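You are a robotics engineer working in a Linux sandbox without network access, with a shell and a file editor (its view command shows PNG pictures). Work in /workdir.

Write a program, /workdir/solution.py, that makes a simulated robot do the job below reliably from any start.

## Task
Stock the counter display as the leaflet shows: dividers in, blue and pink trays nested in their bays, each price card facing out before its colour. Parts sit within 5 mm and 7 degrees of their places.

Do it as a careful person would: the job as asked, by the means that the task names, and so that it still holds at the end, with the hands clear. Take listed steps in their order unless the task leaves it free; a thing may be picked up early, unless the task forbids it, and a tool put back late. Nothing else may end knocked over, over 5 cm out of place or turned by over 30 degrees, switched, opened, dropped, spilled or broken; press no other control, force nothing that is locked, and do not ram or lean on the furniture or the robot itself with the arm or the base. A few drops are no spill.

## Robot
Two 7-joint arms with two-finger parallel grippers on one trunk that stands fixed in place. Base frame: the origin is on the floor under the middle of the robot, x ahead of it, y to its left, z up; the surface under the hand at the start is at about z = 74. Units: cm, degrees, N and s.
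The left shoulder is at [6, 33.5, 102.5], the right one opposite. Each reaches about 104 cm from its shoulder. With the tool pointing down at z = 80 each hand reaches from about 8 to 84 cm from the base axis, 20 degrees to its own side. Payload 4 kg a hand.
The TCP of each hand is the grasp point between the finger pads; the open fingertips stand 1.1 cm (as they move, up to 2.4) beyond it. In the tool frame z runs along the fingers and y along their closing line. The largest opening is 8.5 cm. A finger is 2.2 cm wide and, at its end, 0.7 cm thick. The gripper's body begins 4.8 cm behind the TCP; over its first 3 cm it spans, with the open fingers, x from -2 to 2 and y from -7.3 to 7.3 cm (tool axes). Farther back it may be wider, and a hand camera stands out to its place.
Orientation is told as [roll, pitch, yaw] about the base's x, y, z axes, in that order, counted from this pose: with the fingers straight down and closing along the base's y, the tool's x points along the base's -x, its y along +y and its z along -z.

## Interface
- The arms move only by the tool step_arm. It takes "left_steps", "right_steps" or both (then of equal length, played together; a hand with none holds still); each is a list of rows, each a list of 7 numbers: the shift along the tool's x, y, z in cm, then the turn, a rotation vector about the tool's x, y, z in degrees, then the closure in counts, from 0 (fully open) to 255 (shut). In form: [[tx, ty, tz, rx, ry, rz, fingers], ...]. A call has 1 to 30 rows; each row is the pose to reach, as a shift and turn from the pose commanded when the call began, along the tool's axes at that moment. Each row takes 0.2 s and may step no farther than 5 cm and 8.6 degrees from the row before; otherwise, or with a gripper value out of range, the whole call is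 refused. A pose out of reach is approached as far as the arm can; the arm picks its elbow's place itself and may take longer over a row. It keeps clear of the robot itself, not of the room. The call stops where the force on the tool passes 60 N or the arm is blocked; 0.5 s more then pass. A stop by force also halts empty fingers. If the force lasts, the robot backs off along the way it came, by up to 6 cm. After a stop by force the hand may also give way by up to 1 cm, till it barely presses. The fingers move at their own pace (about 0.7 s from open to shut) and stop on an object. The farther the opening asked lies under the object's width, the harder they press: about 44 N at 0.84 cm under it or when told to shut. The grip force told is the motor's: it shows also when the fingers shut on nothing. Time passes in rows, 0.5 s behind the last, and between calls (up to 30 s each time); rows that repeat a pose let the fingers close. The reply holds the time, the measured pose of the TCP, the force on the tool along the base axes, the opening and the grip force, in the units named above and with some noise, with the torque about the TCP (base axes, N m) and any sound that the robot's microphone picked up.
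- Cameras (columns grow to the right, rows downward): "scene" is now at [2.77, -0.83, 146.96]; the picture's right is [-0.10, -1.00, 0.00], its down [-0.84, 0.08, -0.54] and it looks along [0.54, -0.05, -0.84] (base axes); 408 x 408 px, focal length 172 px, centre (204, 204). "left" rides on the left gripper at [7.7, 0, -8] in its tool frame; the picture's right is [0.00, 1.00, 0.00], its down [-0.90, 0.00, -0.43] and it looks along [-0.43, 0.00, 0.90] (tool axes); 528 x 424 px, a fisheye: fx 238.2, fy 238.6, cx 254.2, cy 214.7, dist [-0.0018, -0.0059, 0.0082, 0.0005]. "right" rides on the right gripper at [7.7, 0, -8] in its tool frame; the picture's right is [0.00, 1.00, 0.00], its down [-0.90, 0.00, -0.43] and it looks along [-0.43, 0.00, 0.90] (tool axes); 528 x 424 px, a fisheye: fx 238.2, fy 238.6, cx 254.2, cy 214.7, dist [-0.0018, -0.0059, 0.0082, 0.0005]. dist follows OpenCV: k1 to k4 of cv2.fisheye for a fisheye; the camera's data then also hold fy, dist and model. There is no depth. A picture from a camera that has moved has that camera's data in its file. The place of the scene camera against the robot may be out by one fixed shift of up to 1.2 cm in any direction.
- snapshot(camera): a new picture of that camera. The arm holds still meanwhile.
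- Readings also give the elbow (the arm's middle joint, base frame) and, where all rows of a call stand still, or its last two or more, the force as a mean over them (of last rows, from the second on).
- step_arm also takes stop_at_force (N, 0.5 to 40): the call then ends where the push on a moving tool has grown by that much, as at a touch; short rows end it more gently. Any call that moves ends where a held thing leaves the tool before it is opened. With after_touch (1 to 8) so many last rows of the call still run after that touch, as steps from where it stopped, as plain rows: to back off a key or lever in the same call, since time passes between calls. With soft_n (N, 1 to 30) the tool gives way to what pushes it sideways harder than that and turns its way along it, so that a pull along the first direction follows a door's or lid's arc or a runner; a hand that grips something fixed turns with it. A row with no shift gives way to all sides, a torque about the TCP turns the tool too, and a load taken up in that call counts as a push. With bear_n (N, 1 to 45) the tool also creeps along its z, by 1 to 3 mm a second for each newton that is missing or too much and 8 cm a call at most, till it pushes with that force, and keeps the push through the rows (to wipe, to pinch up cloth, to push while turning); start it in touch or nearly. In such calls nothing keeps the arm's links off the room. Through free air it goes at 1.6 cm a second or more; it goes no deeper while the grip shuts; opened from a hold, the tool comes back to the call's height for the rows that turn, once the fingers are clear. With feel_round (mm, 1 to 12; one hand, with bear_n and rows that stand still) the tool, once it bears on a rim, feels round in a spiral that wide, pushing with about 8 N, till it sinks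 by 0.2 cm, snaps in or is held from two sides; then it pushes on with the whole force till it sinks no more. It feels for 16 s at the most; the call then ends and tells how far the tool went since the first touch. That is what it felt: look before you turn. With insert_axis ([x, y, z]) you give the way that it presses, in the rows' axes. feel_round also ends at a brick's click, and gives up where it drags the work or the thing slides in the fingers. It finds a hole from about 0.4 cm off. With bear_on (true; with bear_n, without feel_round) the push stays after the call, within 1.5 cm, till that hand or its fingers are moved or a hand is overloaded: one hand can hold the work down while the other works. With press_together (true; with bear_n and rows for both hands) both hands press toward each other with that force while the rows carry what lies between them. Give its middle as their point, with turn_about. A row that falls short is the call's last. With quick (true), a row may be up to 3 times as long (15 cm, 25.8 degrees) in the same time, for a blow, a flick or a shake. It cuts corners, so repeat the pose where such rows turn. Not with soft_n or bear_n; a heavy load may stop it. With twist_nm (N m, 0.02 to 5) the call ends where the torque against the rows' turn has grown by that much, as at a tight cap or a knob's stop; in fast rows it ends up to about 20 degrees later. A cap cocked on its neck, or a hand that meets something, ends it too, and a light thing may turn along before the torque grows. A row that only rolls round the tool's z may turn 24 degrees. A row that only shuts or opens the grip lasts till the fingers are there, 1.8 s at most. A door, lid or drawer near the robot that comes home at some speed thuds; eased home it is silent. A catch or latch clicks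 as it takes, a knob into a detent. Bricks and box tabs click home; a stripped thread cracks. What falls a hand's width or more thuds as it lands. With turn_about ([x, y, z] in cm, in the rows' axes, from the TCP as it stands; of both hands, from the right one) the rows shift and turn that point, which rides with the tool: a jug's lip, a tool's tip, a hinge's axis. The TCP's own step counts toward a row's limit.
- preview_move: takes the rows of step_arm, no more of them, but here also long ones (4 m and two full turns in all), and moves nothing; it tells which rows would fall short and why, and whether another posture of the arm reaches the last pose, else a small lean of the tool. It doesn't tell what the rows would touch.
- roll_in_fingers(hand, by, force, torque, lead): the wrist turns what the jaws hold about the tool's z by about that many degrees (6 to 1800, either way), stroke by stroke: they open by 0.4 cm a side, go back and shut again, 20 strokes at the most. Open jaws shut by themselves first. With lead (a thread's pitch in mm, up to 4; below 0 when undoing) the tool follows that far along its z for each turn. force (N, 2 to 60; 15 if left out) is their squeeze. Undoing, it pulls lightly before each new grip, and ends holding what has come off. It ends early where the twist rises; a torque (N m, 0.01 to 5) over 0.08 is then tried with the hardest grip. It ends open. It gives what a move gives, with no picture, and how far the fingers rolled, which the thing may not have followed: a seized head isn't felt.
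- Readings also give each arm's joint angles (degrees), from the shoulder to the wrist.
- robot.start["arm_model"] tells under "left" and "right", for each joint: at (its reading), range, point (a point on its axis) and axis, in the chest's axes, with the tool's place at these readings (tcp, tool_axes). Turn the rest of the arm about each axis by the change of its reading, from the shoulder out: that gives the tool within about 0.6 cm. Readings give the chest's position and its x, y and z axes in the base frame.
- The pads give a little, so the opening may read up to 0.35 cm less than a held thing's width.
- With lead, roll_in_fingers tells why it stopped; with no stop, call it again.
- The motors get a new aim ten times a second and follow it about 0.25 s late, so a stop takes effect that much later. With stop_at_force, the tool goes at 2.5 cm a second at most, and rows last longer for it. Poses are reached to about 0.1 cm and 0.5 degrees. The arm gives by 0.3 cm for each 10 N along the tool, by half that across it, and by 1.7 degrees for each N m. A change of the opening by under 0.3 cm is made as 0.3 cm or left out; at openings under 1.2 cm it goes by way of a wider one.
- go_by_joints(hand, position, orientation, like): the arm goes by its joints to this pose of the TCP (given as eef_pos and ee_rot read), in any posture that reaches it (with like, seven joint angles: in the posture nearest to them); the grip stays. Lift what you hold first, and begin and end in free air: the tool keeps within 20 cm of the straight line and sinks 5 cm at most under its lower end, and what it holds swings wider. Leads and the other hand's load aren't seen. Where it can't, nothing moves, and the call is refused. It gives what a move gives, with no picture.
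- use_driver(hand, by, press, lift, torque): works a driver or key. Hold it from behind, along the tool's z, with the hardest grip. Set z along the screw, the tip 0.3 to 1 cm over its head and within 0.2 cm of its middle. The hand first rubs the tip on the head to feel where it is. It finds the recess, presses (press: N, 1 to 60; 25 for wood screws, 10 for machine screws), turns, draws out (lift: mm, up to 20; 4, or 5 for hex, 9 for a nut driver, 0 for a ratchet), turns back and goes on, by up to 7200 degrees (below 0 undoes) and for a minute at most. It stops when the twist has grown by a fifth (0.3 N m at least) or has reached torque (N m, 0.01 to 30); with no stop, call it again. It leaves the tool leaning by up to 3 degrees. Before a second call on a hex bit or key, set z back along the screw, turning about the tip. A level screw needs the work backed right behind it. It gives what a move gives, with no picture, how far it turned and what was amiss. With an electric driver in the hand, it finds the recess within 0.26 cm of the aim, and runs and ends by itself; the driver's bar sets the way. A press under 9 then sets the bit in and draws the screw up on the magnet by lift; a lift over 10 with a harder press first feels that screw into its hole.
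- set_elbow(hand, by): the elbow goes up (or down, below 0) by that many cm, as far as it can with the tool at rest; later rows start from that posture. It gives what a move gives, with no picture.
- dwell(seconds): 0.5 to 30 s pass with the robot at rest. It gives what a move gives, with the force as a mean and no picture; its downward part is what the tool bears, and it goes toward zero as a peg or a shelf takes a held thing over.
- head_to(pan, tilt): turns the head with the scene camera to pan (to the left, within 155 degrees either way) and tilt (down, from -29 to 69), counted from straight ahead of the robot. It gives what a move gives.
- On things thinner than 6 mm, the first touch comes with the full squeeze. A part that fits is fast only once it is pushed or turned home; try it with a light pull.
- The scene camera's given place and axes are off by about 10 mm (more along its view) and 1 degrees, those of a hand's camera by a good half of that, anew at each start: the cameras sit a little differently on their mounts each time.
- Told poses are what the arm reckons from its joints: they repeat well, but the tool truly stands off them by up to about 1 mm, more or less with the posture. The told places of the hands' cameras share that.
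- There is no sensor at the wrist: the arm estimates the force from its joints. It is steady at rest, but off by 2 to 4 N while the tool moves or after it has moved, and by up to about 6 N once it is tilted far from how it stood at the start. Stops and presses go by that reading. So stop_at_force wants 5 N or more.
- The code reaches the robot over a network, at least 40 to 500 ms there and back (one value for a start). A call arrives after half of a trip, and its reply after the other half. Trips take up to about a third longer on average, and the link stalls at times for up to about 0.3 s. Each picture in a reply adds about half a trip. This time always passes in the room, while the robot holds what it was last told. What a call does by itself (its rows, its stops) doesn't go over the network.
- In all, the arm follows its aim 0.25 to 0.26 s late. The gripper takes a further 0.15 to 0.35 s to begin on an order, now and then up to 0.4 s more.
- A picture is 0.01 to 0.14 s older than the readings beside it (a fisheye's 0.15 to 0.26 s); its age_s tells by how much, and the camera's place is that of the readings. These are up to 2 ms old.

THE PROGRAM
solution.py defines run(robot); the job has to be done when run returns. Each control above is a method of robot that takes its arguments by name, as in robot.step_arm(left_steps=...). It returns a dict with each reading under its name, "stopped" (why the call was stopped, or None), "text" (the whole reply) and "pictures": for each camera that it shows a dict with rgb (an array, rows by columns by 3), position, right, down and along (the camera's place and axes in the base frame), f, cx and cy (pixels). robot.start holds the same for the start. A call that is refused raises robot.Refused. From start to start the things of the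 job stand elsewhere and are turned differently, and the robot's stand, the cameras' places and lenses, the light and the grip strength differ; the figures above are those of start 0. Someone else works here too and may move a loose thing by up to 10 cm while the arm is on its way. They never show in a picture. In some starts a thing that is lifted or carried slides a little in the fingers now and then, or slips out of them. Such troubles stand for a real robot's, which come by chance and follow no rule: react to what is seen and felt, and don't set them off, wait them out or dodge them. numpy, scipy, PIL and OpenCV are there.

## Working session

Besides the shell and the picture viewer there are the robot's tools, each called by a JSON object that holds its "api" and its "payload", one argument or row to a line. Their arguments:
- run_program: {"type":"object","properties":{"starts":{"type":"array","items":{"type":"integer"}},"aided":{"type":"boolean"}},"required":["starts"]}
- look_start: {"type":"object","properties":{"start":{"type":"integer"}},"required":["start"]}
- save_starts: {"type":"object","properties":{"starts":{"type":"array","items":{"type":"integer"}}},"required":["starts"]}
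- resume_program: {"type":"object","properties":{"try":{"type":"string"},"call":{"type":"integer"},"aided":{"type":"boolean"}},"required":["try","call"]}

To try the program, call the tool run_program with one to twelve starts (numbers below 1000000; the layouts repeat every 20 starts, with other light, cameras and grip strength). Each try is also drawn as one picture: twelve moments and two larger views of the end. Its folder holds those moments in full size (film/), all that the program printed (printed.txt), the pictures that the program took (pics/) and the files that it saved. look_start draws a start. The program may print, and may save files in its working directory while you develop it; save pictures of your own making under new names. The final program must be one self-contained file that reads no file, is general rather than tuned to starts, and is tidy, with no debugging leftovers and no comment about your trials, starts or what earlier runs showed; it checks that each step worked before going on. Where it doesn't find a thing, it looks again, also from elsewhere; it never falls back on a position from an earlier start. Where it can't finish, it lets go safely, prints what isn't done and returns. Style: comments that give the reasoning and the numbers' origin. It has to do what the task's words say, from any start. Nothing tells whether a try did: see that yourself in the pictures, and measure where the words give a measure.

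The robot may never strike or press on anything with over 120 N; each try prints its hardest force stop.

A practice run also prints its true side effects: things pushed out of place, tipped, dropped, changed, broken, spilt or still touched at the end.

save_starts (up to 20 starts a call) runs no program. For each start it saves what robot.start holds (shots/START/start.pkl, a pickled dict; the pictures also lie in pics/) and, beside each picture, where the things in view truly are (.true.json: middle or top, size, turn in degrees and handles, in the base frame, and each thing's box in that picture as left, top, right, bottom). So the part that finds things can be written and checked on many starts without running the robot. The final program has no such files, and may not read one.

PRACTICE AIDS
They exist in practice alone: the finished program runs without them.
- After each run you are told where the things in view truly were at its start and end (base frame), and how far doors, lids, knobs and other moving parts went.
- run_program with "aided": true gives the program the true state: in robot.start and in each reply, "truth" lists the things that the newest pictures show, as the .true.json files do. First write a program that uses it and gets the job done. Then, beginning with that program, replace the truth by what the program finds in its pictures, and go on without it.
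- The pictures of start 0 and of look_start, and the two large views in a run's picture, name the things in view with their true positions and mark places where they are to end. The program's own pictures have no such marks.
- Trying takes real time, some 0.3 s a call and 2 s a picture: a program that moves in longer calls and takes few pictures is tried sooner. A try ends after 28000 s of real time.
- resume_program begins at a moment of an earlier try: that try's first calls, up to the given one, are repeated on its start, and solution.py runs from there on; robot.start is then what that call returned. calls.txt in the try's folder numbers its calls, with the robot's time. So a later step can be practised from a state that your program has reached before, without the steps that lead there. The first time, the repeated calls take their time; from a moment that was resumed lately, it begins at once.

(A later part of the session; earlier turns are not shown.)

```bash
cd /workdir; cat src/f_room.py src/g_parts.py src/h_survey.py
```

```text
# ---------------------------------------------------------------- paths that keep clear

class Way:
    """A path up to a height, across and down again."""

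    def __init__(self, arm, start, goal, height, spin, bow):
        above = [arm.drawn_in(raised(T, height - T[2, 3])) if height > T[2, 3] else T for T in (start, goal)]
        self.legs = [(start, above[0], 0, (0, 0, 0))] * (above[0] is not start) + [(*above, spin, bow)]
        self.legs += [(above[1], goal, 0, (0, 0, 0))] * (above[1] is not goal)

    def poses(self, pace=1.0):
        """At pace 1 the rows are 3.5 cm and 8 degrees long, a little within what step_arm allows."""
        return [T for a, b, spin, bow in self.legs for T in line(a, b, 3.5 * pace, 8 * pace, spin, bow)]

    def sketch(self):
        """Few and long rows, for a preview."""
        return self.poses(7)


class Room:
    """The two arms and the things known to be on the table."""

    def __init__(self, robot):
        self.arms = [Arm(robot, "left"), Arm(robot, "right")]
        self.table = TABLE          # refined once the display has been measured
        self.bodies = []

    def other(self, arm):
        return self.arms[arm is self.arms[0]]

    def gaps(self, points, radii, ignore=(), table=True):
        """For each pose's spheres, the least distance to the table and the things on it."""
        gap = points[..., 2] - (self.table if table else -np.inf)
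        for body in self.bodies:
            if body not in ignore:
                local = apply(inv(body.T), points)
                for hull in body.shape.hulls:
                    gap = np.minimum(gap, (local @ hull.planes[:, :3].T + hull.planes[:, 3]).max(-1))
        return (gap - radii).min(1)

    def hand_gaps(self, arm, poses, opening, ignore=(), elbows=None):
        return self.gaps(*arm.spheres(np.asarray(poses), opening, elbows), ignore)

    def arm_gaps(self, arm, poses, other_pose, elbows=None):
        """For each pose, the distance between the two arms, less 2 cm for elbows that have swung."""
        points, radii = arm.spheres(np.asarray(poses), 3.0, elbows)
        others, other_radii = self.other(arm).spheres(other_pose[None], 8.5)
        return (norm(points[:, :, None] - others[0], axis=-1) - radii[:, None] - other_radii).min((1, 2)) - 2

    def ways(self, arm, joints, start, goal, load=None, grasp=None, then=()):
        """Ways within the joints' range that keep 2 cm from everything (less only close to tight ends), the plainest first.

        `grasp` is the pose of the tool in the frame of the load; `then` are poses to go on to in straight lines.
        """
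        opening, held = (max(arm.asked, 2.0), []) if load is None else (0.5, [load])

        def room_at(poses, elbows=None):
            gaps = np.minimum(self.hand_gaps(arm, poses, opening, held, elbows),
                              self.arm_gaps(arm, poses, self.other(arm).tool, elbows))
            for body in held:
                gaps = np.minimum(gaps, self.gaps(carried(poses @ inv(grasp), body.shape.outline), 0, held))
            return gaps

        ends, low = room_at(np.array([start, goal])), min(start[2, 3], goal[2, 3])
        turn = wrap(yaw_and_tilt(goal)[0] - yaw_and_tilt(start)[0])
        onward = [T for a, b in zip([goal, *then], then) for T in line(a, b, 2)]
        # Joint 7 takes most of a turn about the vertical, and the shoulder up to 90 degrees.
        spins = [spin for spin in (0, 360, -360) if abs(joints[6] - arm.side * (turn + spin)) < 265]
        for bow in ((0, 0, 0), (-10, 0, 0), (10, 0, 0), (0, 12 * arm.side, 0), (-20, 0, 0)):
            found = []
            # The lowest clear way and a high one are offered: height changes how the wrist winds.
            for spin, rises in itertools.product(spins, ((0, 2, 4, 6, 9, 13), (18, 24, 30))):
                for rise in rises:
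                    way = Way(arm, start, goal, low + rise, spin, bow)
                    fine = np.array(way.poses(0.6))
                    course = arm.follow(joints, [*fine, *onward])
                    near = [gap - 0.2 + 0.4 * norm(fine[:, :3, 3] - T[:3, 3], axis=1) for gap, T in zip(ends, (start, goal))]
                    if course and (room_at(fine, course[1][:len(fine)]) > np.minimum(2.0, np.minimum(*near))).all():
                        way.joints = course[0]
                        found.append((course[2] + len(fine) / 15 + rise / 6, way))
                        break
            yield from (way for _, way in sorted(found, key=lambda entry: entry[0]))

    def way_to(self, arm, goal, load=None, grasp=None, then=()):
        """The first clear way from here that the robot's own preview confirms."""
        for way in itertools.islice(self.ways(arm, arm.joints, arm.sent, goal, load, grasp, then), 6):
            if arm.reaches(way.sketch()):
                return way
        raise NoWay("no clear way for the %s hand" % arm.name)

    def travel(self, arm, goal, load=None, then=()):
        """Moves along a clear way and rests for two rows, since a picture is up to 0.26 s old.

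        Where a row falls short all the same, a new way is planned from there.
        """
        grasp = None if load is None else inv(load.T) @ arm.tool
        for again in (False, True, True):
            if again or load is None:
                arm.raise_elbow()
            done = arm.play(self.way_to(arm, goal, load, grasp, then).poses(), hold=2)
            if load is not None:
                load.T = arm.tool @ inv(grasp)
                if not arm.holds():
                    raise Trouble("the %s slipped out of the fingers" % load.name)
            if done:
                return
            if arm.stopped:
                break
        raise Trouble("the %s hand did not get through" % arm.name)


# ---------------------------------------------------------------- the three kinds of parts

class Grasp:
    """The tool's pose in a part's frame. `give` is how the part yields as the fingers shut; dear grasps come last."""

    def __init__(self, tool, opening, cost, give=np.eye(4)):
        self.tool, self.opening, self.cost, self.give = tool, opening, cost, give

    def on(self, T):
        return T @ self.give @ self.tool


class Kind:
    """What a kind of part looks like and how it is handled.

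    patches     what the search by colour looks for
    stands      height of its origin over the table as it waits
    play        how far it may stand from where it was last seen (3 x cm, 3 x degrees, in its own axes)
    slide       how far it may lie off its grasp, in the tool's axes: flat pads let a plate move only in its own plane
    opening     of the fingers, to let go
    mouth       how far over its seat it enters what guides it
    """
    slide = (0.8, 0.02, 0.8, 0.05, 6, 0.05)


class Divider(Kind):
    name, opening, mouth, stands = "divider", 1.8, RAIL - DECK, 0.0
    turns, yaws, play = (0, 180), range(0, 180, 3), (0.8, 0.4, 0.04, 0.2, 0.1, 2)

    def __init__(self):
        self.shape, self.patches = divider_shape(), [("grey", 4.7, 9, 0.3), ("grey", 0.2, 7.5, 0.9)]
        # By its faces, 3 cm deep.
        self.grasps = [Grasp(flat(0, 0, 0, side) @ tool_pose((shift, 0, 4.4), 0, lean), 1.8, abs(shift) / 3 + abs(lean) / 15)
                       for side in (0, 180) for shift in (0, -3, 3, -6, 6) for lean in (0, -15, 15, -30, 30)]


class Tray(Kind):
    opening, mouth, stands = 2.0, 5.0, 0.0
    turns, yaws, play = (0, 180), range(0, 180, 4), (0.6, 0.6, 0.04, 0.2, 0.2, 3)
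    slide = (0.8, 0.05, 0.8, 1.5, 6, 0.7)       # held by one wall, it sags by 2 degrees

    def __init__(self, tint):
        self.name, self.shape, self.patches = tint + " tray", tray_shape(tint), [(tint, 3.6, 7.7, 5.2)]
        # By the middle of a wall, along its slope, 1.6 cm deep. The bays seldom leave room beside the long walls.
        walls = [flat(0, 0, 0, turn) @ pose((-half, 0, 3.55), (0, -28, 0))
                 for turn, half in ((0, 7.65), (180, 7.65), (90, 5.15), (270, 5.15))]
        self.grasps = [Grasp(wall @ tool_pose((0, 0, 0.8), side, lean), 2.0, abs(lean) / 12 + 2 * (number > 1))
                       for number, wall in enumerate(walls) for side in (-90, 90) for lean in (0, -10, 10, -20, 20, -32, 32)]


class Card(Kind):
    opening, mouth, stands = 1.3, RAIL - CHANNEL_FLOOR, 0.8
    turns, play = (0,), (0.2, 0.5, 0.05, 0.3, 3, 2)

    def __init__(self, tint):
        self.name, self.shape, self.tint = tint + " card", card_shape(tint), tint
        # By its faces, 1.4 cm deep. Its slot lets it tip by some 8 degrees, which helps at the end of the reach.
        self.grasps = [Grasp(tool_pose((0, 0, 5.6), side, lean), 1.5 + abs(tip) / 12, abs(lean) / 15 + abs(tip) / 2,
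                             pose((0, 0, 0.6), (0, tip, 0)) @ pose((0, 0, -0.6)))
                       for side in (-90, 90) for lean in (0, -15, 15, -30, 30) for tip in (0, -4, 4, -7, 7, -10, 10, -13, 13)]


class Part(Body):
    def __init__(self, kind, T):
        super().__init__(kind.shape, T, kind.name)
        self.kind, self.place, self.failures = kind, None, []


class Place:
    """Where a part is to go, in the display's frame.

    `drop` is how far it may slide home by itself, where the fingers have no room to take it all the way.
    """

    def __init__(self, kind, seat, drop=0.3, lead=0.0):
        self.kind, self.seat, self.drop, self.lead = kind, seat, drop, lead


def leaflet_steps():
    """The places in the leaflet's order: three dividers, blue and pink trays by turns (four and three), two cards."""
    divider, trays = Divider(), {tint: Tray(tint) for tint in BAYS}
    return [*(Place(divider, flat(0, y, DECK)) for y in SLOTS),
            *(Place(trays[tint], flat(0, BAYS[tint], DECK + k // 2 * NEST), *((2.6, 0.55) if k > 1 else ()))
              for k, tint in zip(range(7), itertools.cycle(BAYS))),
            *(Place(Card(tint), flat(CHANNEL_X, y, CHANNEL_FLOOR), 1.4) for tint, y in BAYS.items())]


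# ---------------------------------------------------------------- looking at the table

STEADY = [0.04] * 3 + [0.05] * 3        # scatter of a hand camera's pose from one posture to the next
OVERVIEWS = [((30, 16, 90), (55, 42, 35), (62, 30, 160), (32, 45, 180)),        # x, y and yaw for the left hand
             ((45, 10, 200), (68, 18, 120), (45, 55, 90), (28, 32, 40))]
BLOCK_PLAY = (0.8, 0.8, 0.03, 0.05, 0.05, 5)
DOUBTFUL, FOUND = 0.35, 0.65            # shares of a part's edges that pictures confirm; true fits mostly reach 0.8
HIGH = 108.0                            # the hands pass over everything here; the leaflet's top is at 100.5


def steady(views):
    return [Free(STEADY, [view]) for view in views]


class Survey(Room):
    """Finds the things and keeps track of them."""

    def __init__(self, robot):
        super().__init__(robot)
        self.places = leaflet_steps()
        self.kinds = list(dict.fromkeys(place.kind for place in self.places))
        self.cards = [kind for kind in self.kinds if isinstance(kind, Card)]
        self.display = None

    def parts(self, kind=None):
        return [body for body in self.bodies if isinstance(body, Part) and kind in (None, body.kind)]

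    def missing(self, kind):
        return sum(place.kind is kind for place in self.places) - len(self.parts(kind))

    def look(self, arm):
        view = arm.look()
        view.hiding = [each.gripper() for each in self.arms]
        return view

    def look_from(self, arm, poses):
        """Pictures from those of the poses that the arm has a clear way to."""
        views = []
        for T in poses:
            try:
                self.travel(arm, arm.drawn_in(T, 2.7))
                views.append(self.look(arm))
            except NoWay:
                continue
        return views

    def aside(self, arm):
        """Where an idle hand leaves the display and most of the table to the other one."""
        middle = self.display.T[1, 3] if self.display else 0.0
        return tool_pose((30, arm.side * max(44, 45 + arm.side * middle), HIGH), 120 * arm.side)

    def rest(self, arm):
        if norm(six(inv(self.aside(arm)) @ arm.tool)) > 2:
            self.travel(arm, self.aside(arm))

    def overview(self, stops):
        views = []
        for arm in self.arms:
            arm.asked = 8.5
            views += self.look_from(arm, [tool_pose((x, y * arm.side, HIGH), yaw * arm.side) for x, y, yaw in stops])
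        return views

    def nearer(self, point):
        """The hand that is nearer to a point; the other one makes room."""
        arm = min(self.arms, key=lambda each: norm(point - each.shoulder))
        self.rest(self.other(arm))
        return arm

    def close_ups(self, point, distance=30, turns=(-75, 75, 180), lean=0):
        """Pictures of a spot from several sides."""
        arm = self.nearer(point)
        arm.asked = 8.5
        outward = np.degrees(np.arctan2(*(point - arm.shoulder)[1::-1]))
        return self.look_from(arm, [aimed(point, distance, outward + turn, lean) for turn in turns])

    def calibrate(self, views, reaches):
        """Finds the display's pose and the true mounts of both hand cameras (up to 1.5 cm off) in one fit."""
        mounts = [Free([0.6] * 3 + [0.7] * 3, [view for view in views if view.arm is arm]) for arm in self.arms]
        for arm, mount in zip(self.arms, mounts):
            mount.value = six(arm.mount)
        stand = Free((1.5, 1.5, 0.1, 0.01, 0.01, 4), [self.display])
        stand.value[2] = self.display.T[2, 3] - self.table
        fit(views, [self.display], [], [*mounts, stand, *steady(views)], reaches)
        for arm, mount in zip(self.arms, mounts):
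            arm.mount = pose(mount.value[:3], mount.value[3:])
        for view in views:
            view.T = view.told @ view.arm.mount
        return agreement(views, self.display, []) > 0.55

    def find_display(self):
        """Finds the display from above, then pictures it from all sides for the calibration. Returns all views."""
        views = []
        for stops in OVERVIEWS:
            views += self.overview(stops)
            for _, T in candidates(views, [("grey", DECK, 9.8, 14.5)], self.table, range(-88, 89, 4))[:1]:
                self.display = Body(DISPLAY, T, "display")
                if self.calibrate(views, (12, 6, 3)):
                    self.bodies = [self.display, Body(WALLS, self.display.T, "walls")]
            if self.bodies:
                break
        else:
            raise Trouble("the display was not found")
        # Turning about the fingers shows the camera's offset across them, a leaning view the offset along them.
        x, y, z = self.display.T[:3, 3]
        for arm in self.arms:
            views += self.look_from(arm, [aimed((x - 3, y, z + 3), 34, 270 * arm.side, 33),
                                          *(tool_pose((x - 2, y, z + 18), yaw * arm.side) for yaw in (290, 200, 110, 20))])
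            self.rest(arm)
        if not self.calibrate(views, (8, 4, 3)):
            raise Trouble("the cameras could not be calibrated")
        self.table = self.display.T[2, 3]
        return views

    def find_fixtures(self, views):
        """The leaflet and the carton stand behind the display; they only have to be kept clear of."""
        behind, yaws = ((self.display.T[0, 3] + 12, TABLE_AREA[0][1]), TABLE_AREA[1]), range(-20, 21, 2)
        for _, T in candidates(views, [("any", 0.3, 4, 21)], self.table, yaws, behind, ((0, 1), (0, -1), (-1, 0)))[:1]:
            leaflet = Body(LEAFLET, T, "leaflet")
            fit(views, [leaflet], self.bodies, [Free((1, 1, 0.01, 0.01, 0.01, 3), [leaflet])], (8, 4))
            self.bodies.append(leaflet)
        top = [("any", 0.3, 7, 9.5), ("wood", 11, 7, 9.5)]
        for _, T in candidates(views, top, self.table, yaws[::2], behind, ((0, 1), (-1, 0)))[:1]:
            self.bodies.append(Body(CARTON, T, "carton"))

    def refit(self, body, views, play, reaches=(8, 4, 3)):
        """Fits one body to the views. Returns the share of its edges that they confirm."""
        fit(views, [body], self.bodies, [Free(play, [body]), *steady(views)], reaches)
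        for view in views:
            view.T = view.told @ view.arm.mount
        return agreement(views, body, self.bodies)

    def vacant(self, point):
        return self.gaps(np.array([[point]]), 0)[0] > 0

    def spots(self, views, patches, yaws, height, near=None):
        """Likely poses for a thing, on the whole table or near a pose, but not within what is known."""
        x, y = (self.display.T if near is None else near)[:2, 3]
        area = ((x - 31, x + 31), (y - 66, y + 66)) if near is None else ((x - 8, x + 8), (y - 8, y + 8))
        return (T for _, T in candidates(views, patches, self.table, yaws, area) if self.vacant(apply(T, (0, 0, height))))

    def faces_out(self, card, views):
        """Whether the card is the right way round: its back has its tint all over, its face only at the top."""
        tinted = []
        for side in (-1, 1):
            points = apply(card.T, [(0.1 * side, y, z) for y in (-2, -1, 0, 1, 2) for z in (2.0, 2.4, 2.8)])
            facing = [view for view in views if side * unit(view.T[:3, 3] - points[7]) @ card.T[:3, 0] > 0.1]
            tinted.append(tint_map(facing, card.kind.tint, points[None]).mean() if facing else 0.2)
        return tinted[0] < tinted[1]

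    def find(self, kind, views, guesses):
        """Adds parts of this kind at those guesses that the views confirm; a doubtful one gets a closer look."""
        for T in itertools.islice(guesses, 8):
            part, nearest = Part(kind, T), sorted(views, key=lambda view: norm((view.T - T)[:3, 3]))[:8]
            share = self.refit(part, nearest, kind.play)
            if isinstance(kind, Card) and not self.faces_out(part, nearest):
                part.T = part.T @ flat(0, 0, 0, 180)
                share = self.refit(part, nearest, kind.play)
            if DOUBTFUL < share < FOUND:
                share = self.refit(part, self.close_ups(apply(part.T, (0, 0, 2)), 27, (-50, 50, 130)), kind.play) + 0.1
            if share > FOUND:
                self.bodies.append(part)
            if not self.missing(kind):
                return

    def find_cards(self, views):
        """The cards are too small to be found from high up, so their wooden block is sought and pictured closely."""
        self.bodies = [body for body in self.bodies if body.shape is not BLOCK]
        wood, yaws = [("wood", 2, 3.8, 3.8)], range(-45, 45, 6)
        for spot in itertools.islice(self.spots(views, wood, yaws, 1), 3):
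            close = self.close_ups(apply(spot, (0, 0, 3)), 25)
            blocks = [Body(BLOCK, T @ flat(0, 0, 0, turn), "block")
                      for T in itertools.islice(self.spots(close, wood, yaws, 1, spot), 1) for turn in (-6, 6, 84, 96)]
            shares = [self.refit(block, close, BLOCK_PLAY, (12, 6, 3)) for block in blocks]
            if max(shares, default=0) > 0.45:
                block = blocks[np.argmax(shares)]
                self.bodies.append(block)
                for T in (block.T @ flat(x, 0, Card.stands) for x in (-2.5, 2.5)):
                    band = apply(T, [[(0, y, z) for y in (-2, -1, 0, 1, 2) for z in (3.6, 4.0, 4.4)]])
                    kind = max(self.cards, key=lambda kind: tint_map(close, kind.tint, band).mean())
                    if self.missing(kind) and self.vacant(band[0, 7]):
                        self.find(kind, close, [T])
                return

    def find_all(self, views):
        """Looks for every part that is not known, and again from other places if some are still missing."""
        for stops in (None, *OVERVIEWS[::-1]):
            if stops and any(self.missing(kind) for kind in self.kinds):
                views = self.overview(stops)
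            for kind in self.kinds:
                if kind not in self.cards and self.missing(kind):
                    self.find(kind, views, self.spots(views, kind.patches, kind.yaws, 3))
            if any(self.missing(kind) for kind in self.cards):
                self.find_cards(views)

    def review(self, point):
        """Looks a spot over after a surprise: forgets what is no longer there and finds it again."""
        views = self.close_ups(np.array([*point[:2], self.table + 3]), 34)
        for part in self.parts():
            if not part.place and norm(part.T[:2, 3] - point[:2]) < 18 and self.refit(part, views, part.kind.play) < 0.5:
                self.bodies.remove(part)
        self.find_all(views)
```

```bash
cd /workdir; cat src/i_plan.py src/z_run.py; cat tail_dev.py src/tail_dev.py 2>/dev/null
```

```text
# ---------------------------------------------------------------- choosing what to take, and how

CARRY = 7.0                 # a carried part passes this far over the table: 2 cm over any loose thing
BACK = pose((0, 0, -7))     # from a grasp to where the fingers are clear and the camera sees the part


class Move:
    """A part to be brought to a place by an arm; `seat` is the part's pose there."""

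    def __init__(self, part, place, arm, grasp, seat):
        self.part, self.place, self.arm, self.grasp, self.seat, self.cost = part, place, arm, grasp, seat, 0.0


class Planner(Survey):

    def loose(self, kind=None):
        return [part for part in self.parts(kind) if not part.place]

    def lifted(self, T):
        return T @ pose((0, 0, max(CARRY - (T[2, 3] - self.table), 3.0)))

    def before(self, seat, ahead, height):
        """A pose over a seat and toward the robot: a divider's seat is only 1.5 mm from the header."""
        return shifted(seat, self.display.T[:3, :3] @ (-ahead, 0, height))

    def stops(self, move):
        """Where the part stops on its way; at the first stop it is measured in the fingers.

        A card is shown to the other hand over the bare table: at its place it would be white before the light wall.
        """
        over = self.before(move.seat, 2.5, max(move.part.kind.mouth + 2, CARRY - move.place.seat[2, 3]))
        shown = self.display.T @ flat(-19, 0, CARRY, 90 * move.arm.side)
        return [shown, over] if move.part.kind in self.cards else [over]

    def taking(self, move):
        """The tool's poses before the part, on it, and with the part lifted."""
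        at = move.grasp.on(move.part.T)
        return at @ BACK, at, self.lifted(move.part.T @ move.grasp.give) @ move.grasp.tool

    def placing(self, move, grasp):
        """The tool's poses at the stops, at the seat, and drawn back from there."""
        return [T @ grasp for T in (*self.stops(move), move.seat, move.seat @ grasp @ BACK @ inv(grasp))]

    def release_height(self, move, tool):
        """How far over `tool` the fingers have to stay to keep 1 mm from the things round the seat as they open."""
        heights = np.arange(0, move.place.drop + 0.05, 0.1)
        poses = [raised(tool, height) for height in heights]
        gaps = [self.hand_gaps(move.arm, poses, opening, [move.part]) for opening in (0.3, 0.9, move.part.kind.opening)]
        clear = np.min(gaps, 0) > 0.1
        return heights[clear.argmax()] if clear.any() else None

    def effort(self, arm, poses):
        if self.arm_gaps(arm, poses, self.aside(self.other(arm))).min() < 1:
            return np.inf
        return arm.strain(poses) + norm(poses[1][:3, 3] - arm.shoulder) / 40

    def takings(self, part, T):
        """(arm, grasp, cost) for each way to take the part at pose T; room and reach to spare make it cheap."""
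        for arm, grasp in itertools.product(self.arms, part.kind.grasps):
            at = grasp.on(T)
            cost = grasp.cost + self.effort(arm, [at @ BACK, at, self.lifted(T @ grasp.give) @ grasp.tool])
            if cost < np.inf:
                gap = self.hand_gaps(arm, [at, *line(at, at @ BACK, 2)], grasp.opening, [part]).min()
                if gap > 0.15:
                    yield arm, grasp, cost + 2 / (gap + 0.3)

    def moves(self, part, place, takings):
        """The takings that also do at the place, cheapest first."""
        moves = []
        for (arm, grasp, cost), turn in itertools.product(takings, part.kind.turns):
            move = Move(part, place, arm, grasp, self.display.T @ place.seat @ flat(0, 0, 0, turn))
            goal = move.seat @ grasp.tool
            if place in self.places and goal[:3, 2] @ self.display.T[:3, 0] < -0.1:     # it would lean over the header
                continue
            move.cost = cost + self.effort(arm, self.placing(move, grasp.tool))
            drop = self.release_height(move, goal) if move.cost < np.inf else None
            if drop is not None:
                move.cost += drop + 2 * part.failures.count((arm, grasp))
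                moves.append(move)
        return sorted(moves, key=lambda move: move.cost)

    def workable(self, move):
        """Whether the arm can follow a clear way to the part and on to the place."""
        arm, (before, at, lifted), (stop, *onward) = move.arm, self.taking(move), self.placing(move, move.grasp.tool)
        self.rest(self.other(arm))
        arm.raise_elbow()
        arm.asked = move.grasp.opening
        try:
            approach = self.way_to(arm, before, then=(at, lifted))
        except NoWay:
            return False
        carries = self.ways(arm, approach.joints, lifted, stop, move.part, move.grasp.tool, onward)
        return any(arm.reaches([*approach.sketch(), at, lifted, *way.sketch(), *onward]) for way in itertools.islice(carries, 3))

    def free_spots(self, part):
        """Places on the table, 3 cm from everything else, where the part could be set down."""
        spots = [flat(x, y, 0, yaw) for x in (-20, -12, -3, 6, 14) for y in range(-48, 49, 6) for yaw in (0, 45, 90, 135)]
        outlines = carried(self.display.T @ np.array(spots), part.shape.outline)
        inside = apply(inv(self.display.T), outlines)[..., 0].min(1) > TABLE_FRONT
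        clear = self.gaps(outlines, 0, [part], table=False) > 3
        return [Place(part.kind, spot) for spot, good in zip(spots, inside & clear) if good]

    def shunts(self, part, place):
        """Moves of a part to spots from where it can be brought to the place, or, without a place, just out of the way."""
        takings, moves = list(self.takings(part, part.T)), []
        spots = self.free_spots(part) if takings else []
        for spot in spots[::1 + len(spots) // 25]:
            onward = self.moves(part, place, self.takings(part, self.display.T @ spot.seat)) if place else []
            for move in self.moves(part, spot, takings)[:2] if onward or not place else []:
                move.cost += onward[0].cost if place else 0
                moves.append(move)
        return sorted(moves, key=lambda move: move.cost)

    def options(self, place):
        """Moves toward filling the place: straight there, else by way of the table, else clearing a neighbour away."""
        parts = self.loose(place.kind)
        direct = [move for part in parts for move in self.moves(part, place, self.takings(part, part.T))]
        yield from sorted(direct, key=lambda move: move.cost)[:30]
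        if place.kind not in self.cards:
            for part in parts:
                yield from self.shunts(part, place)[:10]
        for other in self.loose():
            if other.kind not in self.cards and any(0 < norm(other.T[:3, 3] - part.T[:3, 3]) < 18 for part in parts):
                yield from self.shunts(other, None)[:10]

    def choose(self, place):
        for move in self.options(place):
            if self.workable(move):
                return move
        raise Trouble("no %s can be taken" % place.kind.name)


def run(robot):
    job = Job(robot)
    try:
        views = job.find_display()
        job.find_fixtures(views)
        job.find_all(views)
        for place in job.places:
            job.stock(place)
    except Trouble as trouble:
        print("Stopping: %s" % trouble)
    for arm in job.arms:
        try:
            job.rest(arm)
        except Trouble as trouble:
            print(trouble)
    filled = [part.place for part in job.parts()]
    left = [place.kind.name for place in job.places if place not in filled]
    print("Not done: " + ", ".join(left) if left else "The display is stocked.")


# ---- development logging
import functools, time as _time, pickle as _pickle
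np.set_printoptions(precision=2, suppress=True, linewidth=200)
_log = open("log.txt", "w"); _state = dict(calls=0, t=0, depth=0, truth=[], trace=[])
def log(*a): print("%3d %5.0f " % (_state["calls"], _state["t"]) + "  " * _state["depth"], *a, file=_log, flush=True)
def _fmt(x):
    if isinstance(x, Body): return "%s%s" % (x.name, six(x.T))
    if isinstance(x, Arm): return x.name
    if isinstance(x, Place): return "place%s" % x.seat[:3, 3]
    if isinstance(x, Kind): return x.name
    if isinstance(x, np.ndarray): return str(six(x)[:3]) if x.shape == (4, 4) else str(x)
    if isinstance(x, (list, tuple)): return "[%d]" % len(x) if len(x) > 5 or any(isinstance(v, View) for v in x) else "(" + ", ".join(map(_fmt, x)) + ")"
    if isinstance(x, float): return "%.2f" % x
    return str(x)
def _wrap(cls, name, after=None, before=False):
    f = getattr(cls, name)
    @functools.wraps(f)
    def g(self, *a, **k):
        if before: log(name, *map(_fmt, a))
        _state["depth"] += 1
        try: r = f(self, *a, **k)
        except Exception as e:
            _state["depth"] -= 1; log(name, "RAISED", repr(e)); raise
        _state["depth"] -= 1
        if after: after(self, r, *a, **k)
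        return r
    setattr(cls, name, g)
class _Robot:
    def __init__(s, r): s._r = r; s.start = r.start; s.Refused = r.Refused
    def __getattr__(s, n):
        f = getattr(s._r, n)
        def g(**k):
            r = f(**k); _state["calls"] += 1; _state["t"] = r.get("time", _state["t"])
            if "left_joint angles" in r: _state["trace"].append((_state["calls"], n, {k: v for k, v in r.items() if k.startswith(("left_", "right_"))}))
            if r.get("truth"): _state["truth"] = r["truth"]
            odd = [l for l in r["text"].split("\n") if any(w in l for w in ("sound", "heard", "thud", "reach", "short"))]
            if n == "set_elbow": return r
            if n == "preview_move": "every row" in r["text"] or log("  preview", r["text"][:130])
            elif r["stopped"] or odd: log("!!", (r["stopped"] or "")[:90], odd, "" if "as much as was asked" in (r["stopped"] or "") else r["text"].replace("\n", " | "))
            return r
        return g
def _true(body):
    c = apply(body.T, (body.shape.outline.min(0) + body.shape.outline.max(0)) / 2)
    T = [t for t in _state["truth"] if body.name.split()[-1] in t["name"]]
    if not T: return ""
    t = min(T, key=lambda t: norm(c - t["centre"])); return "true-est %s yaw %s tilt %s" % (np.array(t["centre"]) - c, t["yaw"], t["tilt"])
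_wrap(Survey, "refit", lambda s, r, b, v, *a: log("refit", _fmt(b), len(v), "share %.2f" % r, _true(b)))
_wrap(Survey, "calibrate", lambda s, r, *a: (log("calibrate", r, _fmt(s.display), [six(x.mount) for x in s.arms]), _pickle.dump((s.display.T, {x.name: x.mount for x in s.arms}), open("cal.pkl", "wb"))))
_wrap(Job, "choose", lambda s, r, *a: log("choose", _fmt((r.part, r.arm, r.part.kind.grasps.index(r.grasp), r.place, r.cost))))
_wrap(Job, "carry_out", lambda s, r, m: log("filled", np.array(s.miss(s.part, s.seat(m.place, s.part.T)))))
_wrap(Job, "workable", lambda s, r, m: r or log("not workable", m.arm.name, m.part.T[:2, 3], m.part.kind.grasps.index(m.grasp)))
_wrap(Job, "shift_part", lambda s, r, goal, *a, **k: log("shift", r, "off", six(inv(goal) @ s.part.T), "z %.2f" % (s.part.T[2, 3] - s.table), "open", s.arm.opening, "j", s.arm.joints.round()))
_wrap(Job, "free_hand", before=True); _wrap(Survey, "review", before=True); _wrap(Survey, "overview", before=True)
_wrap(Survey, "faces_out", lambda s, r, *a: log("faces_out", r))
_mh = Job.measure
def _measure(s, views, play, frame, *a):
    arm, part = s.arm, s.part
    T0, D0 = part.T, s.display.T; _state["fits"] = 0
    _state.setdefault("measures", []).append(dict(call=_state["calls"], play=play, frame=frame, part=part.number, stack=[b.number for b in (a[0] if a else [])], views=[(v.arm.name, v.T, [(h.T, x.opening) for h, x in zip(v.hiding, s.arms)]) for v in views],
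        bodies=[(b.name, b.number, b.T, getattr(b, "place", None) and s.places.index(b.place) + 1) for b in s.bodies], truth=_state["truth"]))
    try: return _mh(s, views, play, frame, *a)
    finally: log("held:" if arm.holds() else "seated:", six(inv(frame) @ part.T @ inv(T0) @ frame), "D", six(inv(D0) @ s.display.T)[[0, 1, 2, 5]], "share %.2f/%.2f" % (_ag(views[-1:], part, s.bodies), _ag(views, s.display, s.bodies)), "fits", _state["fits"], _true(part), "" if arm.holds() else "est %s" % apply(inv(s.display.T) @ part.T, (0, 0, 0)))
Job.measure = _measure
_wrap(Job, "slide_tray", before=True)
_wrap(Job, "release_height", lambda s, r, *a: s.arm and s.arm.holds() and log("short", r))
_ag = agreement
_fit = fit
def fit(*a):
    _state["fits"] = _state.get("fits", 0) + 1
    return _fit(*a)
_run = run
def run(robot):
    t = _time.process_time()
    try: _run(_Robot(robot))
    finally: log("cpu", _time.process_time() - t); _pickle.dump(_state["trace"], open("trace.pkl", "wb")); _pickle.dump(_state.get("measures"), open("measures.pkl", "wb"))
```

```bash
cd /workdir; cat src/j_job.py
```

```text
# ---------------------------------------------------------------- the job

SEATED = (0.4, 0.4, 0.3, 3, 3, 3)       # how far a part that was just let go may lie off its seat
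KNOWN = (0.05, 0.02, 0.05, 0.05, 0.3, 0.05)     # how far a card that was just measured may lie off in the fingers
FEEL = (0, 0, 0.12, -0.12, 0.25, -0.25)     # sideways steps to find a slot; the slots leave 0.8 to 2.4 mm to either side
ATTEMPTS = 8


class Job(Planner):

    def __init__(self, robot):
        super().__init__(robot)
        self.arm = self.part = self.home = None     # the hand at work, its part, and where that was taken from

    def seat(self, place, near):
        """A part's pose in its place, the way round that is nearest to the pose `near`."""
        seats = [self.display.T @ place.seat @ flat(0, 0, 0, turn) for turn in place.kind.turns]
        return max(seats, key=lambda T: T[:3, 0] @ near[:3, 0])

    def miss(self, part, goal):
        """How far the part is from a pose: cm at its middle, and degrees."""
        off, middle = inv(goal) @ part.T, part.shape.outline.mean(0)
        return norm(apply(off, middle) - middle), norm(six(off)[3:])

    def grasp(self):
        """The tool's pose in the frame of the held part."""
        return inv(self.part.T) @ self.arm.tool

    def measure(self, views, play, frame, stack=()):
        """Fits the part and the display to the same pictures, so that the arms' own errors drop out.

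        Trays in `stack` slide with the part. A poor fit starts anew from guesses twice as wide as `play`;
        one of those has to be clearly better to count.
        """
        part, fixed = self.part, [self.display, *(each for each in self.parts() if each.place and each is not self.part)]
        things = [part, *fixed, *views]
        start, results = [thing.T for thing in things], []

        def restore(poses):
            for thing, T in zip(things, poses):
                thing.T = T

        for guess in [np.zeros(6), *(2 * np.array(play) * SPREAD)]:
            restore(start)
            unknowns = [Free(play, [part], frame), Free((0.3, 0.3, 0.05, 0.02, 0.02, 0.5), fixed, self.display.T),
                        Free((0.6, 0.6, 0.001, 0.001, 0.001, 3), [part, *stack] * bool(stack), part.T),
                        *(Free([0.1] * 6, [view]) for view in views[1:])]
            part.T = frame @ pose(guess[:3], guess[3:]) @ inv(frame) @ part.T
            fit(views, [part, self.display], self.bodies, unknowns, (14, 7, 4, 3))
            share = agreement(views[-1:], part, self.bodies) * (agreement(views, self.display, self.bodies) > 0.35)
            results.append((share - 0.1 * bool(results), [thing.T for thing in things]))
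            if results[-1][0] > 0.6:
                break
        share, poses = max(results, key=lambda result: result[0])
        restore(poses if share > 0.45 else start)
        if share <= 0.45:
            raise Trouble("the %s is not seen where it should be" % part.name)

    def watch(self, helper, poses):
        """Posts the free hand to see the held part from the side, clear of the holding hand's poses.

        The holding hand's own camera sees a divider or a card only edge-on, and little of a tray.
        """
        course = [T for a, b in zip(poses, poses[1:]) for T in line(a, b, 5, 15)]
        target = apply(self.part.T, (0, 0, 1))
        helper.asked = 8.5
        for distance, turn, lean in itertools.product((27, 32, 38, 44), (87, 70, 105), (33, 20)):
            T = helper.drawn_in(aimed(target, distance, heading(self.display.T) - turn * helper.side, lean), 2.7)
            if helper.strain([T]) < np.inf and self.arm_gaps(self.arm, [poses[0], *course], T).min() > 2.5:
                try:
                    return self.travel(helper, T)
                except NoWay:
                    continue
        raise NoWay("no post for the %s hand to watch from" % helper.name)

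    def pick(self, move):
        """Looks at the part from just above, takes it and lifts it."""
        arm, part = move.arm, move.part
        before, *onward = self.taking(move)
        self.travel(arm, before, then=onward)
        if self.refit(part, [self.look(arm)], part.kind.play, (14, 7, 4, 3)) < 0.55:
            raise Trouble("the %s is not where it was" % part.name)
        at = move.grasp.on(part.T)
        arm.move(at @ pose((0, 0, -4)))
        if not arm.move(at, 0.6, hold=1, stop_at_force=7):
            raise Trouble("the fingers met something over the " + part.name)
        arm.grip(0)
        if not arm.holds():
            raise Trouble("the fingers missed the " + part.name)
        self.home = part.T = arm.tool @ inv(move.grasp.tool)
        self.shift_part(self.lifted(part.T), 2.0)

    def shift_part(self, goal, step=1.0, **options):
        """Moves the held part straight to a pose. False if the arm was stopped."""
        arm, part, grasp = self.arm, self.part, self.grasp()
        done = arm.move(goal @ grasp, step, hold=2, **options)
        part.T = arm.tool @ inv(grasp)
        if not arm.holds():
            raise Trouble("the %s slipped out of the fingers" % part.name)
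        return done

    def line_up(self, move, arms):
        """Measures how the part lies in the fingers and holds it just over its seat, till the pictures show it there."""
        part, play = self.part, self.part.kind.slide
        first, *others = self.stops(move)
        self.shift_part(first, 2.0)
        self.measure([self.look(arm) for arm in arms], play, self.arm.tool)
        for stop in others:
            self.shift_part(stop, 2.0)
            arms, play = arms[:1], KNOWN
        for _ in range(4):
            self.shift_part(self.before(self.seat(move.place, move.seat), 0.25, part.kind.mouth + 0.8))
            self.measure([self.look(arm) for arm in arms], play, self.arm.tool)
            move.seat = self.seat(move.place, move.seat)
            shift, turn = self.miss(part, self.before(move.seat, 0.25, part.kind.mouth + 0.8))
            if shift < 0.4 and turn < 3:
                return
        raise Trouble("the %s does not stay still in the fingers" % part.name)

    def lower(self, seat, short, aside):
        """Lowers the held part, with a guard on the force, till it is `short` over its seat; else it lifts it again."""
        aim = shifted(seat, aside * unit(self.arm.tool[:3, 1] * [1, 1, 0]))
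        self.shift_part(raised(aim, self.part.kind.mouth + 0.4))
        self.shift_part(raised(aim, short or -0.15), 0.25, stop_at_force=6)
        if self.part.T[2, 3] - seat[2, 3] < short + 0.4:
            return True
        self.shift_part(raised(aim, self.part.kind.mouth + 1.5))
        return False

    def insert(self, move, arms):
        """Brings the held part over its place, lines it up by sight and lowers it."""
        arm, part = move.arm, move.part
        stop, *onward = self.placing(move, self.grasp())
        self.travel(arm, stop, part, onward)
        for helper in arms[1:]:
            self.watch(helper, [stop, *onward])
        for aside in FEEL:
            self.line_up(move, arms)
            seat = shifted(move.seat, move.place.lead * unit((arm.tool - part.T)[:3, 3] * [1, 1, 0]))
            short = self.release_height(move, seat @ self.grasp())
            if short is None:
                break
            if self.lower(seat, short, aside):
                return
        raise Trouble("the %s does not go into its place" % part.name)

    def let_go(self):
        self.arm.grip(self.part.kind.opening)
        self.arm.move(self.arm.sent @ BACK, 2.0, hold=2)

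    def slide_tray(self, seat):
        """Presses on the tray's floor with 8 N and slides it to the seat; the trays it is nested in go along."""
        arm = self.arm = self.nearer(seat[:3, 3])
        arm.asked = 4.0
        touch = min((self.part.T @ tool_pose((0, 0, 2.7), yaw) for yaw in (-90, 90)), key=lambda T: arm.strain([T]))
        self.travel(arm, raised(touch, 8), then=[touch])
        arm.move(touch, 0.6, stop_at_force=7)
        arm.play([arm.sent], hold=7, bear_n=8)
        goal = seat @ self.grasp()
        arm.move(raised(goal, arm.sent[2, 3] - goal[2, 3]), 0.1, hold=2, bear_n=8)
        arm.move(raised(arm.sent, 11), 2.0, hold=2)

    def settle(self, place, arms):
        """Checks by sight how the part sits; a tray that is over 2.5 mm or 2.5 degrees off is slid right."""
        part = self.part
        stack = [each for each in self.parts(part.kind) if each.place and each is not part and isinstance(part.kind, Tray)]
        for last in (False, False, False, True):
            for each in (part, *stack):
                each.T = self.seat(each.place or place, each.T)
            if part.kind in self.cards:
                views = self.close_ups(apply(part.T, (0, 0, 2.5)), 23, (-15, 25), 15)
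            else:
                views = [self.look(arm) for arm in arms]
            self.measure(views, SEATED, part.T, stack)
            shift, turn = self.miss(part, self.seat(place, part.T))
            if last or not isinstance(part.kind, Tray) or (shift < 0.25 and turn < 2.5):
                break
            self.slide_tray(self.seat(place, part.T))
            arms = [self.arm]
        if shift > 0.45 or turn > 6:
            raise Trouble("the %s does not sit right" % part.name)
        part.place = place

    def carry_out(self, move):
        arm, part, place = move.arm, move.part, move.place
        self.arm, self.part = arm, part
        arms = [arm, self.other(arm)] if place in self.places else [arm]
        self.pick(move)
        self.insert(move, arms)
        self.let_go()
        if place in self.places:
            self.settle(place, arms)

    def free_hand(self):
        """Sets a held part down where it was taken from, and draws the fingers clear."""
        arm, part = self.arm, self.part
        if arm and arm.holds():
            self.shift_part(raised(part.T, max(0.0, self.table + CARRY - part.T[2, 3])))
            self.rest(self.other(arm))
            self.travel(arm, self.lifted(self.home) @ self.grasp(), part)
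            any(self.lower(self.home, 0, aside) for aside in FEEL)
            self.let_go()
        elif arm and arm.tool[2, 3] < self.table + 10:
            self.let_go()

    def recover(self, move):
        """Empties the hand and looks the table over after any trouble."""
        self.free_hand()
        if move:
            self.bodies.remove(move.part)
            self.review(move.part.T[:3, 3])
            for part in self.loose(move.part.kind):
                part.failures.append((move.arm, move.grasp))
        else:
            self.find_all([])

    def stock(self, place):
        """Fills one place."""
        for _ in range(ATTEMPTS):
            move = self.arm = self.part = None
            try:
                move = self.choose(place)
                self.carry_out(move)
                if move.place is place:
                    return
            except Trouble as trouble:
                print("%s; looking again" % trouble)
                if not move:
                    raise
                self.recover(move)
        raise Trouble("no %s could be put in" % place.kind.name)
```

```bash
cd /workdir; cat ed.py m.sh mock.py; cat replay.py; cat dev.py; cat ev.sh lg.sh; cat t31.py; ls runs | tail -30
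```

```text
def sub(f,a,b):
    f='/workdir/'+f;s=open(f).read(); assert s.count(a)==1,(f,s.count(a),a); open(f,'w').write(s.replace(a,b))
def between(f,a,b,new):
    "replaces from the start of a up to (not including) b"
    f='/workdir/'+f;s=open(f).read(); assert s.count(a)==1,(f,s.count(a),a);i=s.index(a);j=s.index(b,i+1) if b else len(s);open(f,'w').write(s[:i]+new+s[j:])
cd /workdir; (python3 mock.py 0 1 2 3 4 5 6 7 8 9 >a.txt 2>&1 & python3 mock.py 10 11 12 13 14 15 16 17 18 19 > b.txt 2>&1; wait); cat a.txt b.txt | cut -c1-200
"planner test without pictures: perfect arm, true poses"
from dev import *
import sys,re
class Robot:
    class Refused(Exception): pass
    def __init__(s,n):
        s.start=pickle.load(open(f'shots/{n}/start.pkl','rb'));s.state={k:v for k,v in s.start.items() if k!='pictures'};s.rows=0;s.calls=0
    def preview_move(s,**k):
        assert all(len(v)<=30 for v in k.values()),'too many rows'
        return {'text':'every row is in reach'}
    def step_arm(s,**k):
        for arm in s.job.arms:
            rows=k.get(arm.name+'_steps')
            if not rows: continue
            P=np.array([arm.sent@pose(r[:3],r[3:6]) for r in rows]);Q=np.array([arm.sent,*P])
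            for a,b in zip(Q,Q[1:]):
                d=six(inv(a)@b)
                assert norm(d[:3])<=5 and norm(d[3:])<=8.6,d
            T=P[-1];n=arm.name;keep=JOINT_RANGE.copy();JOINT_RANGE[:]=[[-999]*7,[999]*7];J,El,_=arm.follow(arm.joints,np.repeat(P,2,0));JOINT_RANGE[:]=keep
            if (J<keep[0]-4).any() or (J>keep[1]+4).any(): print('   joints out',n,J.round())
            s.state[n+'_eef_pos']=T[:3,3];s.state[n+'_ee_rot']=Rotation.from_matrix((T@DOWN)[:3,:3]).as_euler('xyz',degrees=True)
            s.state[n+'_joint angles']=J;s.state[n+'_elbow']=El[-1];s.state[n+'_opening']=arm.asked or 0.3
            s.rows+=len(rows);s.calls+=1
        return {**s.state,'stopped':None,'text':''}
    def set_elbow(s,hand,by):
        arm=[a for a in s.job.arms if a.name==hand][0];keep=JOINT_RANGE.copy();JOINT_RANGE[:]=[[-999]*7,[999]*7];s.calls+=1;s.elbows+=1
        J=arm.joints;best=arm.follow(J,[arm.tool]*3)
        for sign in (1,-1):
            while True:
                c=arm.follow(best[0]+[0,0,2*sign,0,0,0,0],[arm.tool]*4)
                if c[1][-1,2]<=best[1][-1,2]+1e-3 or abs(c[0][6])>175: break
                best=c
        JOINT_RANGE[:]=keep;s.state[hand+'_joint angles']=best[0];s.state[hand+'_elbow']=best[1][-1]
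        return {**s.state,'stopped':None,'text':''}
    elbows=0
def world(job,n,rng=None):
    T=truth(n);get=lambda k:[t for t in T if k in t['name']]
    D=get('display')[0]['centre'];job.display=Body(DISPLAY,flat(D[0]+.3,D[1],74),'display');job.bodies=[job.display,Body(WALLS,job.display.T,'walls')]
    L=get('leaflet');L=L[0] if L else dict(centre=(D[0]+30,D[1]+3,0),yaw=-90)
    job.bodies+=[Body(LEAFLET,flat(L['centre'][0],L['centre'][1],74,L['yaw']+90)@flat(-2.9,0,0),'leaflet'),Body(CARTON,job.display.T@flat(32,-47,0),'carton')]
    K={k.name:k for k in job.kinds};p=off.load(f'shots/{n}/pics/000_scene.png')
    for t in get('divider'): job.bodies.append(Part(K['divider'],flat(*t['centre'][:2],74,t['yaw'])))
    j=[t for t in json.load(open(f'shots/{n}/pics/000_scene.true.json'))['things'] if 'tray' in t['name']]
    assert len(j)==7
    for i,t in enumerate(j): job.bodies.append(Part(K['blue tray' if i<4 else 'pink tray'],flat(*t['centre'][:2],74,t['yaw']+90)))
    j=[t for t in json.load(open(f'shots/{n}/pics/000_scene.true.json'))['things'] if 'card' in t['name']] 
    if len(j)<2: j=get('card')
    if len(j)<2: j=[dict(centre=(D[0]+12,D[1]-38),yaw=-90),dict(centre=(D[0]+7,D[1]-38),yaw=-90)];print('   (cards guessed)')
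    for nm,t in zip(('blue card','pink card'),j): job.bodies.append(Part(K[nm],flat(*t['centre'][:2],74.8,t['yaw']+90)))
    job.bodies.append(Body(BLOCK,flat(*np.mean([t['centre'][:2] for t in j],0),74,j[0]['yaw']+90),'block'))
def make(n):
    r=Robot(n);job=Job(r);r.job=job;world(job,n)
    job.look=lambda arm:None;job.refit=lambda *a:1.0;job.measure=lambda *a:None
    return r,job
def go(n,verbose=False,change=None):
    r,job=make(n);out=[];t=time.time()
    if change: change(job)
    for arm in job.arms: job.rest(arm)
    for place in job.places:
        try:
            for _ in range(4):
                m=job.choose(place);job.carry_out(m);out.append(m.arm.name[0]+str(m.part.kind.grasps.index(m.grasp))+('' if m.place is place else '(shunt %s %s)'%(m.part.name,m.place.seat[:2,3])))
                if m.place is place: break
            else: raise Trouble('loop')
        except Trouble as e:
            import traceback;tb=[f.name for f in traceback.extract_tb(e.__traceback__)][1:]
            out.append('FAIL %s %s %s'%(place.kind.name,tb,e));break
    else:
        for arm in job.arms: job.rest(arm)
    print(n,' '.join(out),'| rows',r.rows,'calls',r.calls,'elbows',r.elbows,'cpu %.0f'%(time.time()-t),flush=True)
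    return job
if __name__=='__main__':
    for n in map(int,sys.argv[1:]) if sys.argv[1:] else range(20): go(n)
from dev import *
class R0:
    class Refused(Exception): pass
    start=pickle.load(open('shots/0/start.pkl','rb'))
def measures(run): return pickle.load(open(f'runs/{run}/measures.pkl','rb'))
def rebuild(run,m):
    job=Job(R0);K={k.name:k for k in job.kinds};S={'display':DISPLAY,'walls':WALLS,'leaflet':LEAFLET,'carton':CARTON,'block':BLOCK};B={}
    for name,num,T,pl in m['bodies']:
        b=Part(K[name],T) if name in K else Body(S[name],T,name)
        if pl: b.place=job.places[pl-1]
        B[num]=b;job.bodies.append(b)
    job.display=job.bodies[0];job.table=job.display.T[2,3];job.part=B[m['part']]
    P=pic_of_call(run);calls=[c for c in P if c<=m['call']][-len(m['views']):];V=[]
    for c,(an,T,hid) in zip(calls,m['views']):
        v=view_at(run,c);v.T=T;v.hiding=[Body(gripper_shape(o),h) for h,o in hid];V.append(v)
    return job,V,[B[n] for n in m['stack']]
def err(part,m):
    c=apply(part.T,(part.shape.outline.min(0)+part.shape.outline.max(0))/2)
    T=[t for t in m['truth'] if part.name.split()[-1] in t['name']]
    return np.array(min(T,key=lambda t:norm(c-t['centre']))['centre'])-c if T else np.zeros(3)
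def at(run,call): 
    m=[m for m in measures(run) if m['call']==call][0];return (m,*rebuild(run,m))
import glob,json,pickle,time
for f in sorted(glob.glob('src/[a-y]_*.py')): exec(compile(open(f).read(),f,'exec'))
import off
from mont import mont
np.set_printoptions(precision=3,suppress=True,linewidth=170)
class FakeArm:
    def __init__(s,name): s.name=name;s.mount=np.eye(4)
def draw(view,bodies,scene=(),k=2,crop=None,allpts=False):
    im=cv2.resize(view.rgb[...,::-1].astype('u1'),None,fx=k,fy=k,interpolation=cv2.INTER_CUBIC)
    for b in bodies:
        m=Matches(view,b,[*bodies,*scene],3);ok=m.agreeing()
        for p,o in zip(view.project(m.points),ok):
            q=((p+0.5)*k-0.5);cv2.circle(im,(int(q[0]*16),int(q[1]*16)),18,(0,255,0) if o else (0,0,255),-1,cv2.LINE_AA,4)
    if crop is not None:
        c=(view.project(np.array(crop[0],float))*k).astype(int);h=crop[1]
        im=cv2.copyMakeBorder(im,h,h,h,h,0);c=np.clip(c,0,np.array(im.shape[1::-1])-2*h);im=im[c[1]:c[1]+2*h,c[0]:c[0]+2*h]
    return im
from truth import truth
def rviews(run,pat='*_[lr]*.png',skip0=True,arms=None):
    arms=arms or {n:FakeArm(n) for n in('left','right')};V=[]
    for f in sorted(glob.glob(f'runs/{run}/pics/{pat}')):
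        if skip0 and '/000_' in f: continue
        v=View(off.load(f),arms['left' if 'left' in f else 'right']);v.file=f
        v.hiding=[Body(gripper_shape(8.5),v.told@inv(CAMERA))];V.append(v)
    return V
def show(C): print('   ',' | '.join('%.2f (%.1f %.1f %.0f)'%(s,T[0,3],T[1,3],heading(T)) for s,T in C))
def cviews(run):
    DT,M=pickle.load(open(f'runs/{run}/cal.pkl','rb'));arms={n:FakeArm(n) for n in M}
    for n in M: arms[n].mount=M[n]
    return rviews(run,arms=arms),Body(DISPLAY,DT,'display')
def pic_of_call(run):
    "maps the call number of each snapshot to its file"
    calls=[int(l.split()[0]) for l in open(f'runs/{run}/calls.txt') if 'snapshot' in l]
    files=sorted([f for f in glob.glob(f'runs/{run}/pics/*.png') if '/000_' not in f],key=lambda f:int(f.split('/')[-1].split('_')[0]))
    assert len(calls)==len(files),(len(calls),len(files))
    return dict(zip(calls,files))
def view_at(run,call,opening=8.5):
    DT,M=pickle.load(open(f'runs/{run}/cal.pkl','rb'));f=pic_of_call(run)[call];a=FakeArm('left' if 'left' in f else 'right');a.mount=M[a.name]
    v=View(off.load(f),a);v.file=f;v.tool=v.told@inv(CAMERA);v.hiding=[Body(gripper_shape(opening),v.tool)];return v
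def disp(run): return Body(DISPLAY,pickle.load(open(f'runs/{run}/cal.pkl','rb'))[0],'display')
#!/bin/bash
# usage: ev.sh RUNDIR FROM TO -> log lines between calls
awk -v a=$2 -v b=$3 '$1>=a && $1<=b' runs/$1/log.txt | grep -v -E "preview|not workable|as much as${4:+|$4}" | sed 's/  */ /g; s/true-est/te/; s/\[ /[/g' | cut -c1-${W:-175}
#!/bin/bash
# usage: lg.sh RUN [extra filter] -> condensed logs
for d in runs/$1_*; do echo "== $d"; grep -v -E "preview|not workable|as much as|shift True|refit|faces_out|calibrate|overview${2:+|$2}" $d/log.txt | cut -c1-${W:-200}; done
from replay import *
import sys
for run in sys.argv[1:]:
    V,D=cviews(run);job=Job(R0);job.display=D;job.bodies=[D,Body(WALLS,D.T,'walls')];job.table=D.T[2,3]
    job.close_ups=lambda p,*a:[v for v in V[18:24] if abs(norm(v.T[:3,3]-p)-25)<4][:3]
    job.overview=lambda s:[]
    out=[];rf=job.refit
    def refit(b,*a):
        s=rf(b,*a);out.append('%s %.2f'%(b.name[0]+b.name.split()[-1][0],s));return s
    job.refit=refit;t=time.time()
    job.find_fixtures(V[:18]);job.find_all(V[:18])
    print(run,[k.name for k in job.kinds if job.missing(k)],' '.join(out),'%.0fs'%(time.time()-t))
    print('     ',[(b.name,*six(b.T)[[0,1,5]].round(1).tolist()) for b in job.bodies if b.name[-4:] in('card','lock')])
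007_start17
007_start19
008_start0
008_start13
008_start19
008_start7
008_start9
009_start1
010_start1
010_start2
010_start3
010_start4
011_start1
012_start1
012_start2
012_start3
012_start4
013_start1
014_start2
014_start4
014_start5
014_start6
015_start10
015_start4
016_start27
016_start28
016_start29
016_start31
016_start32
016_start33
```

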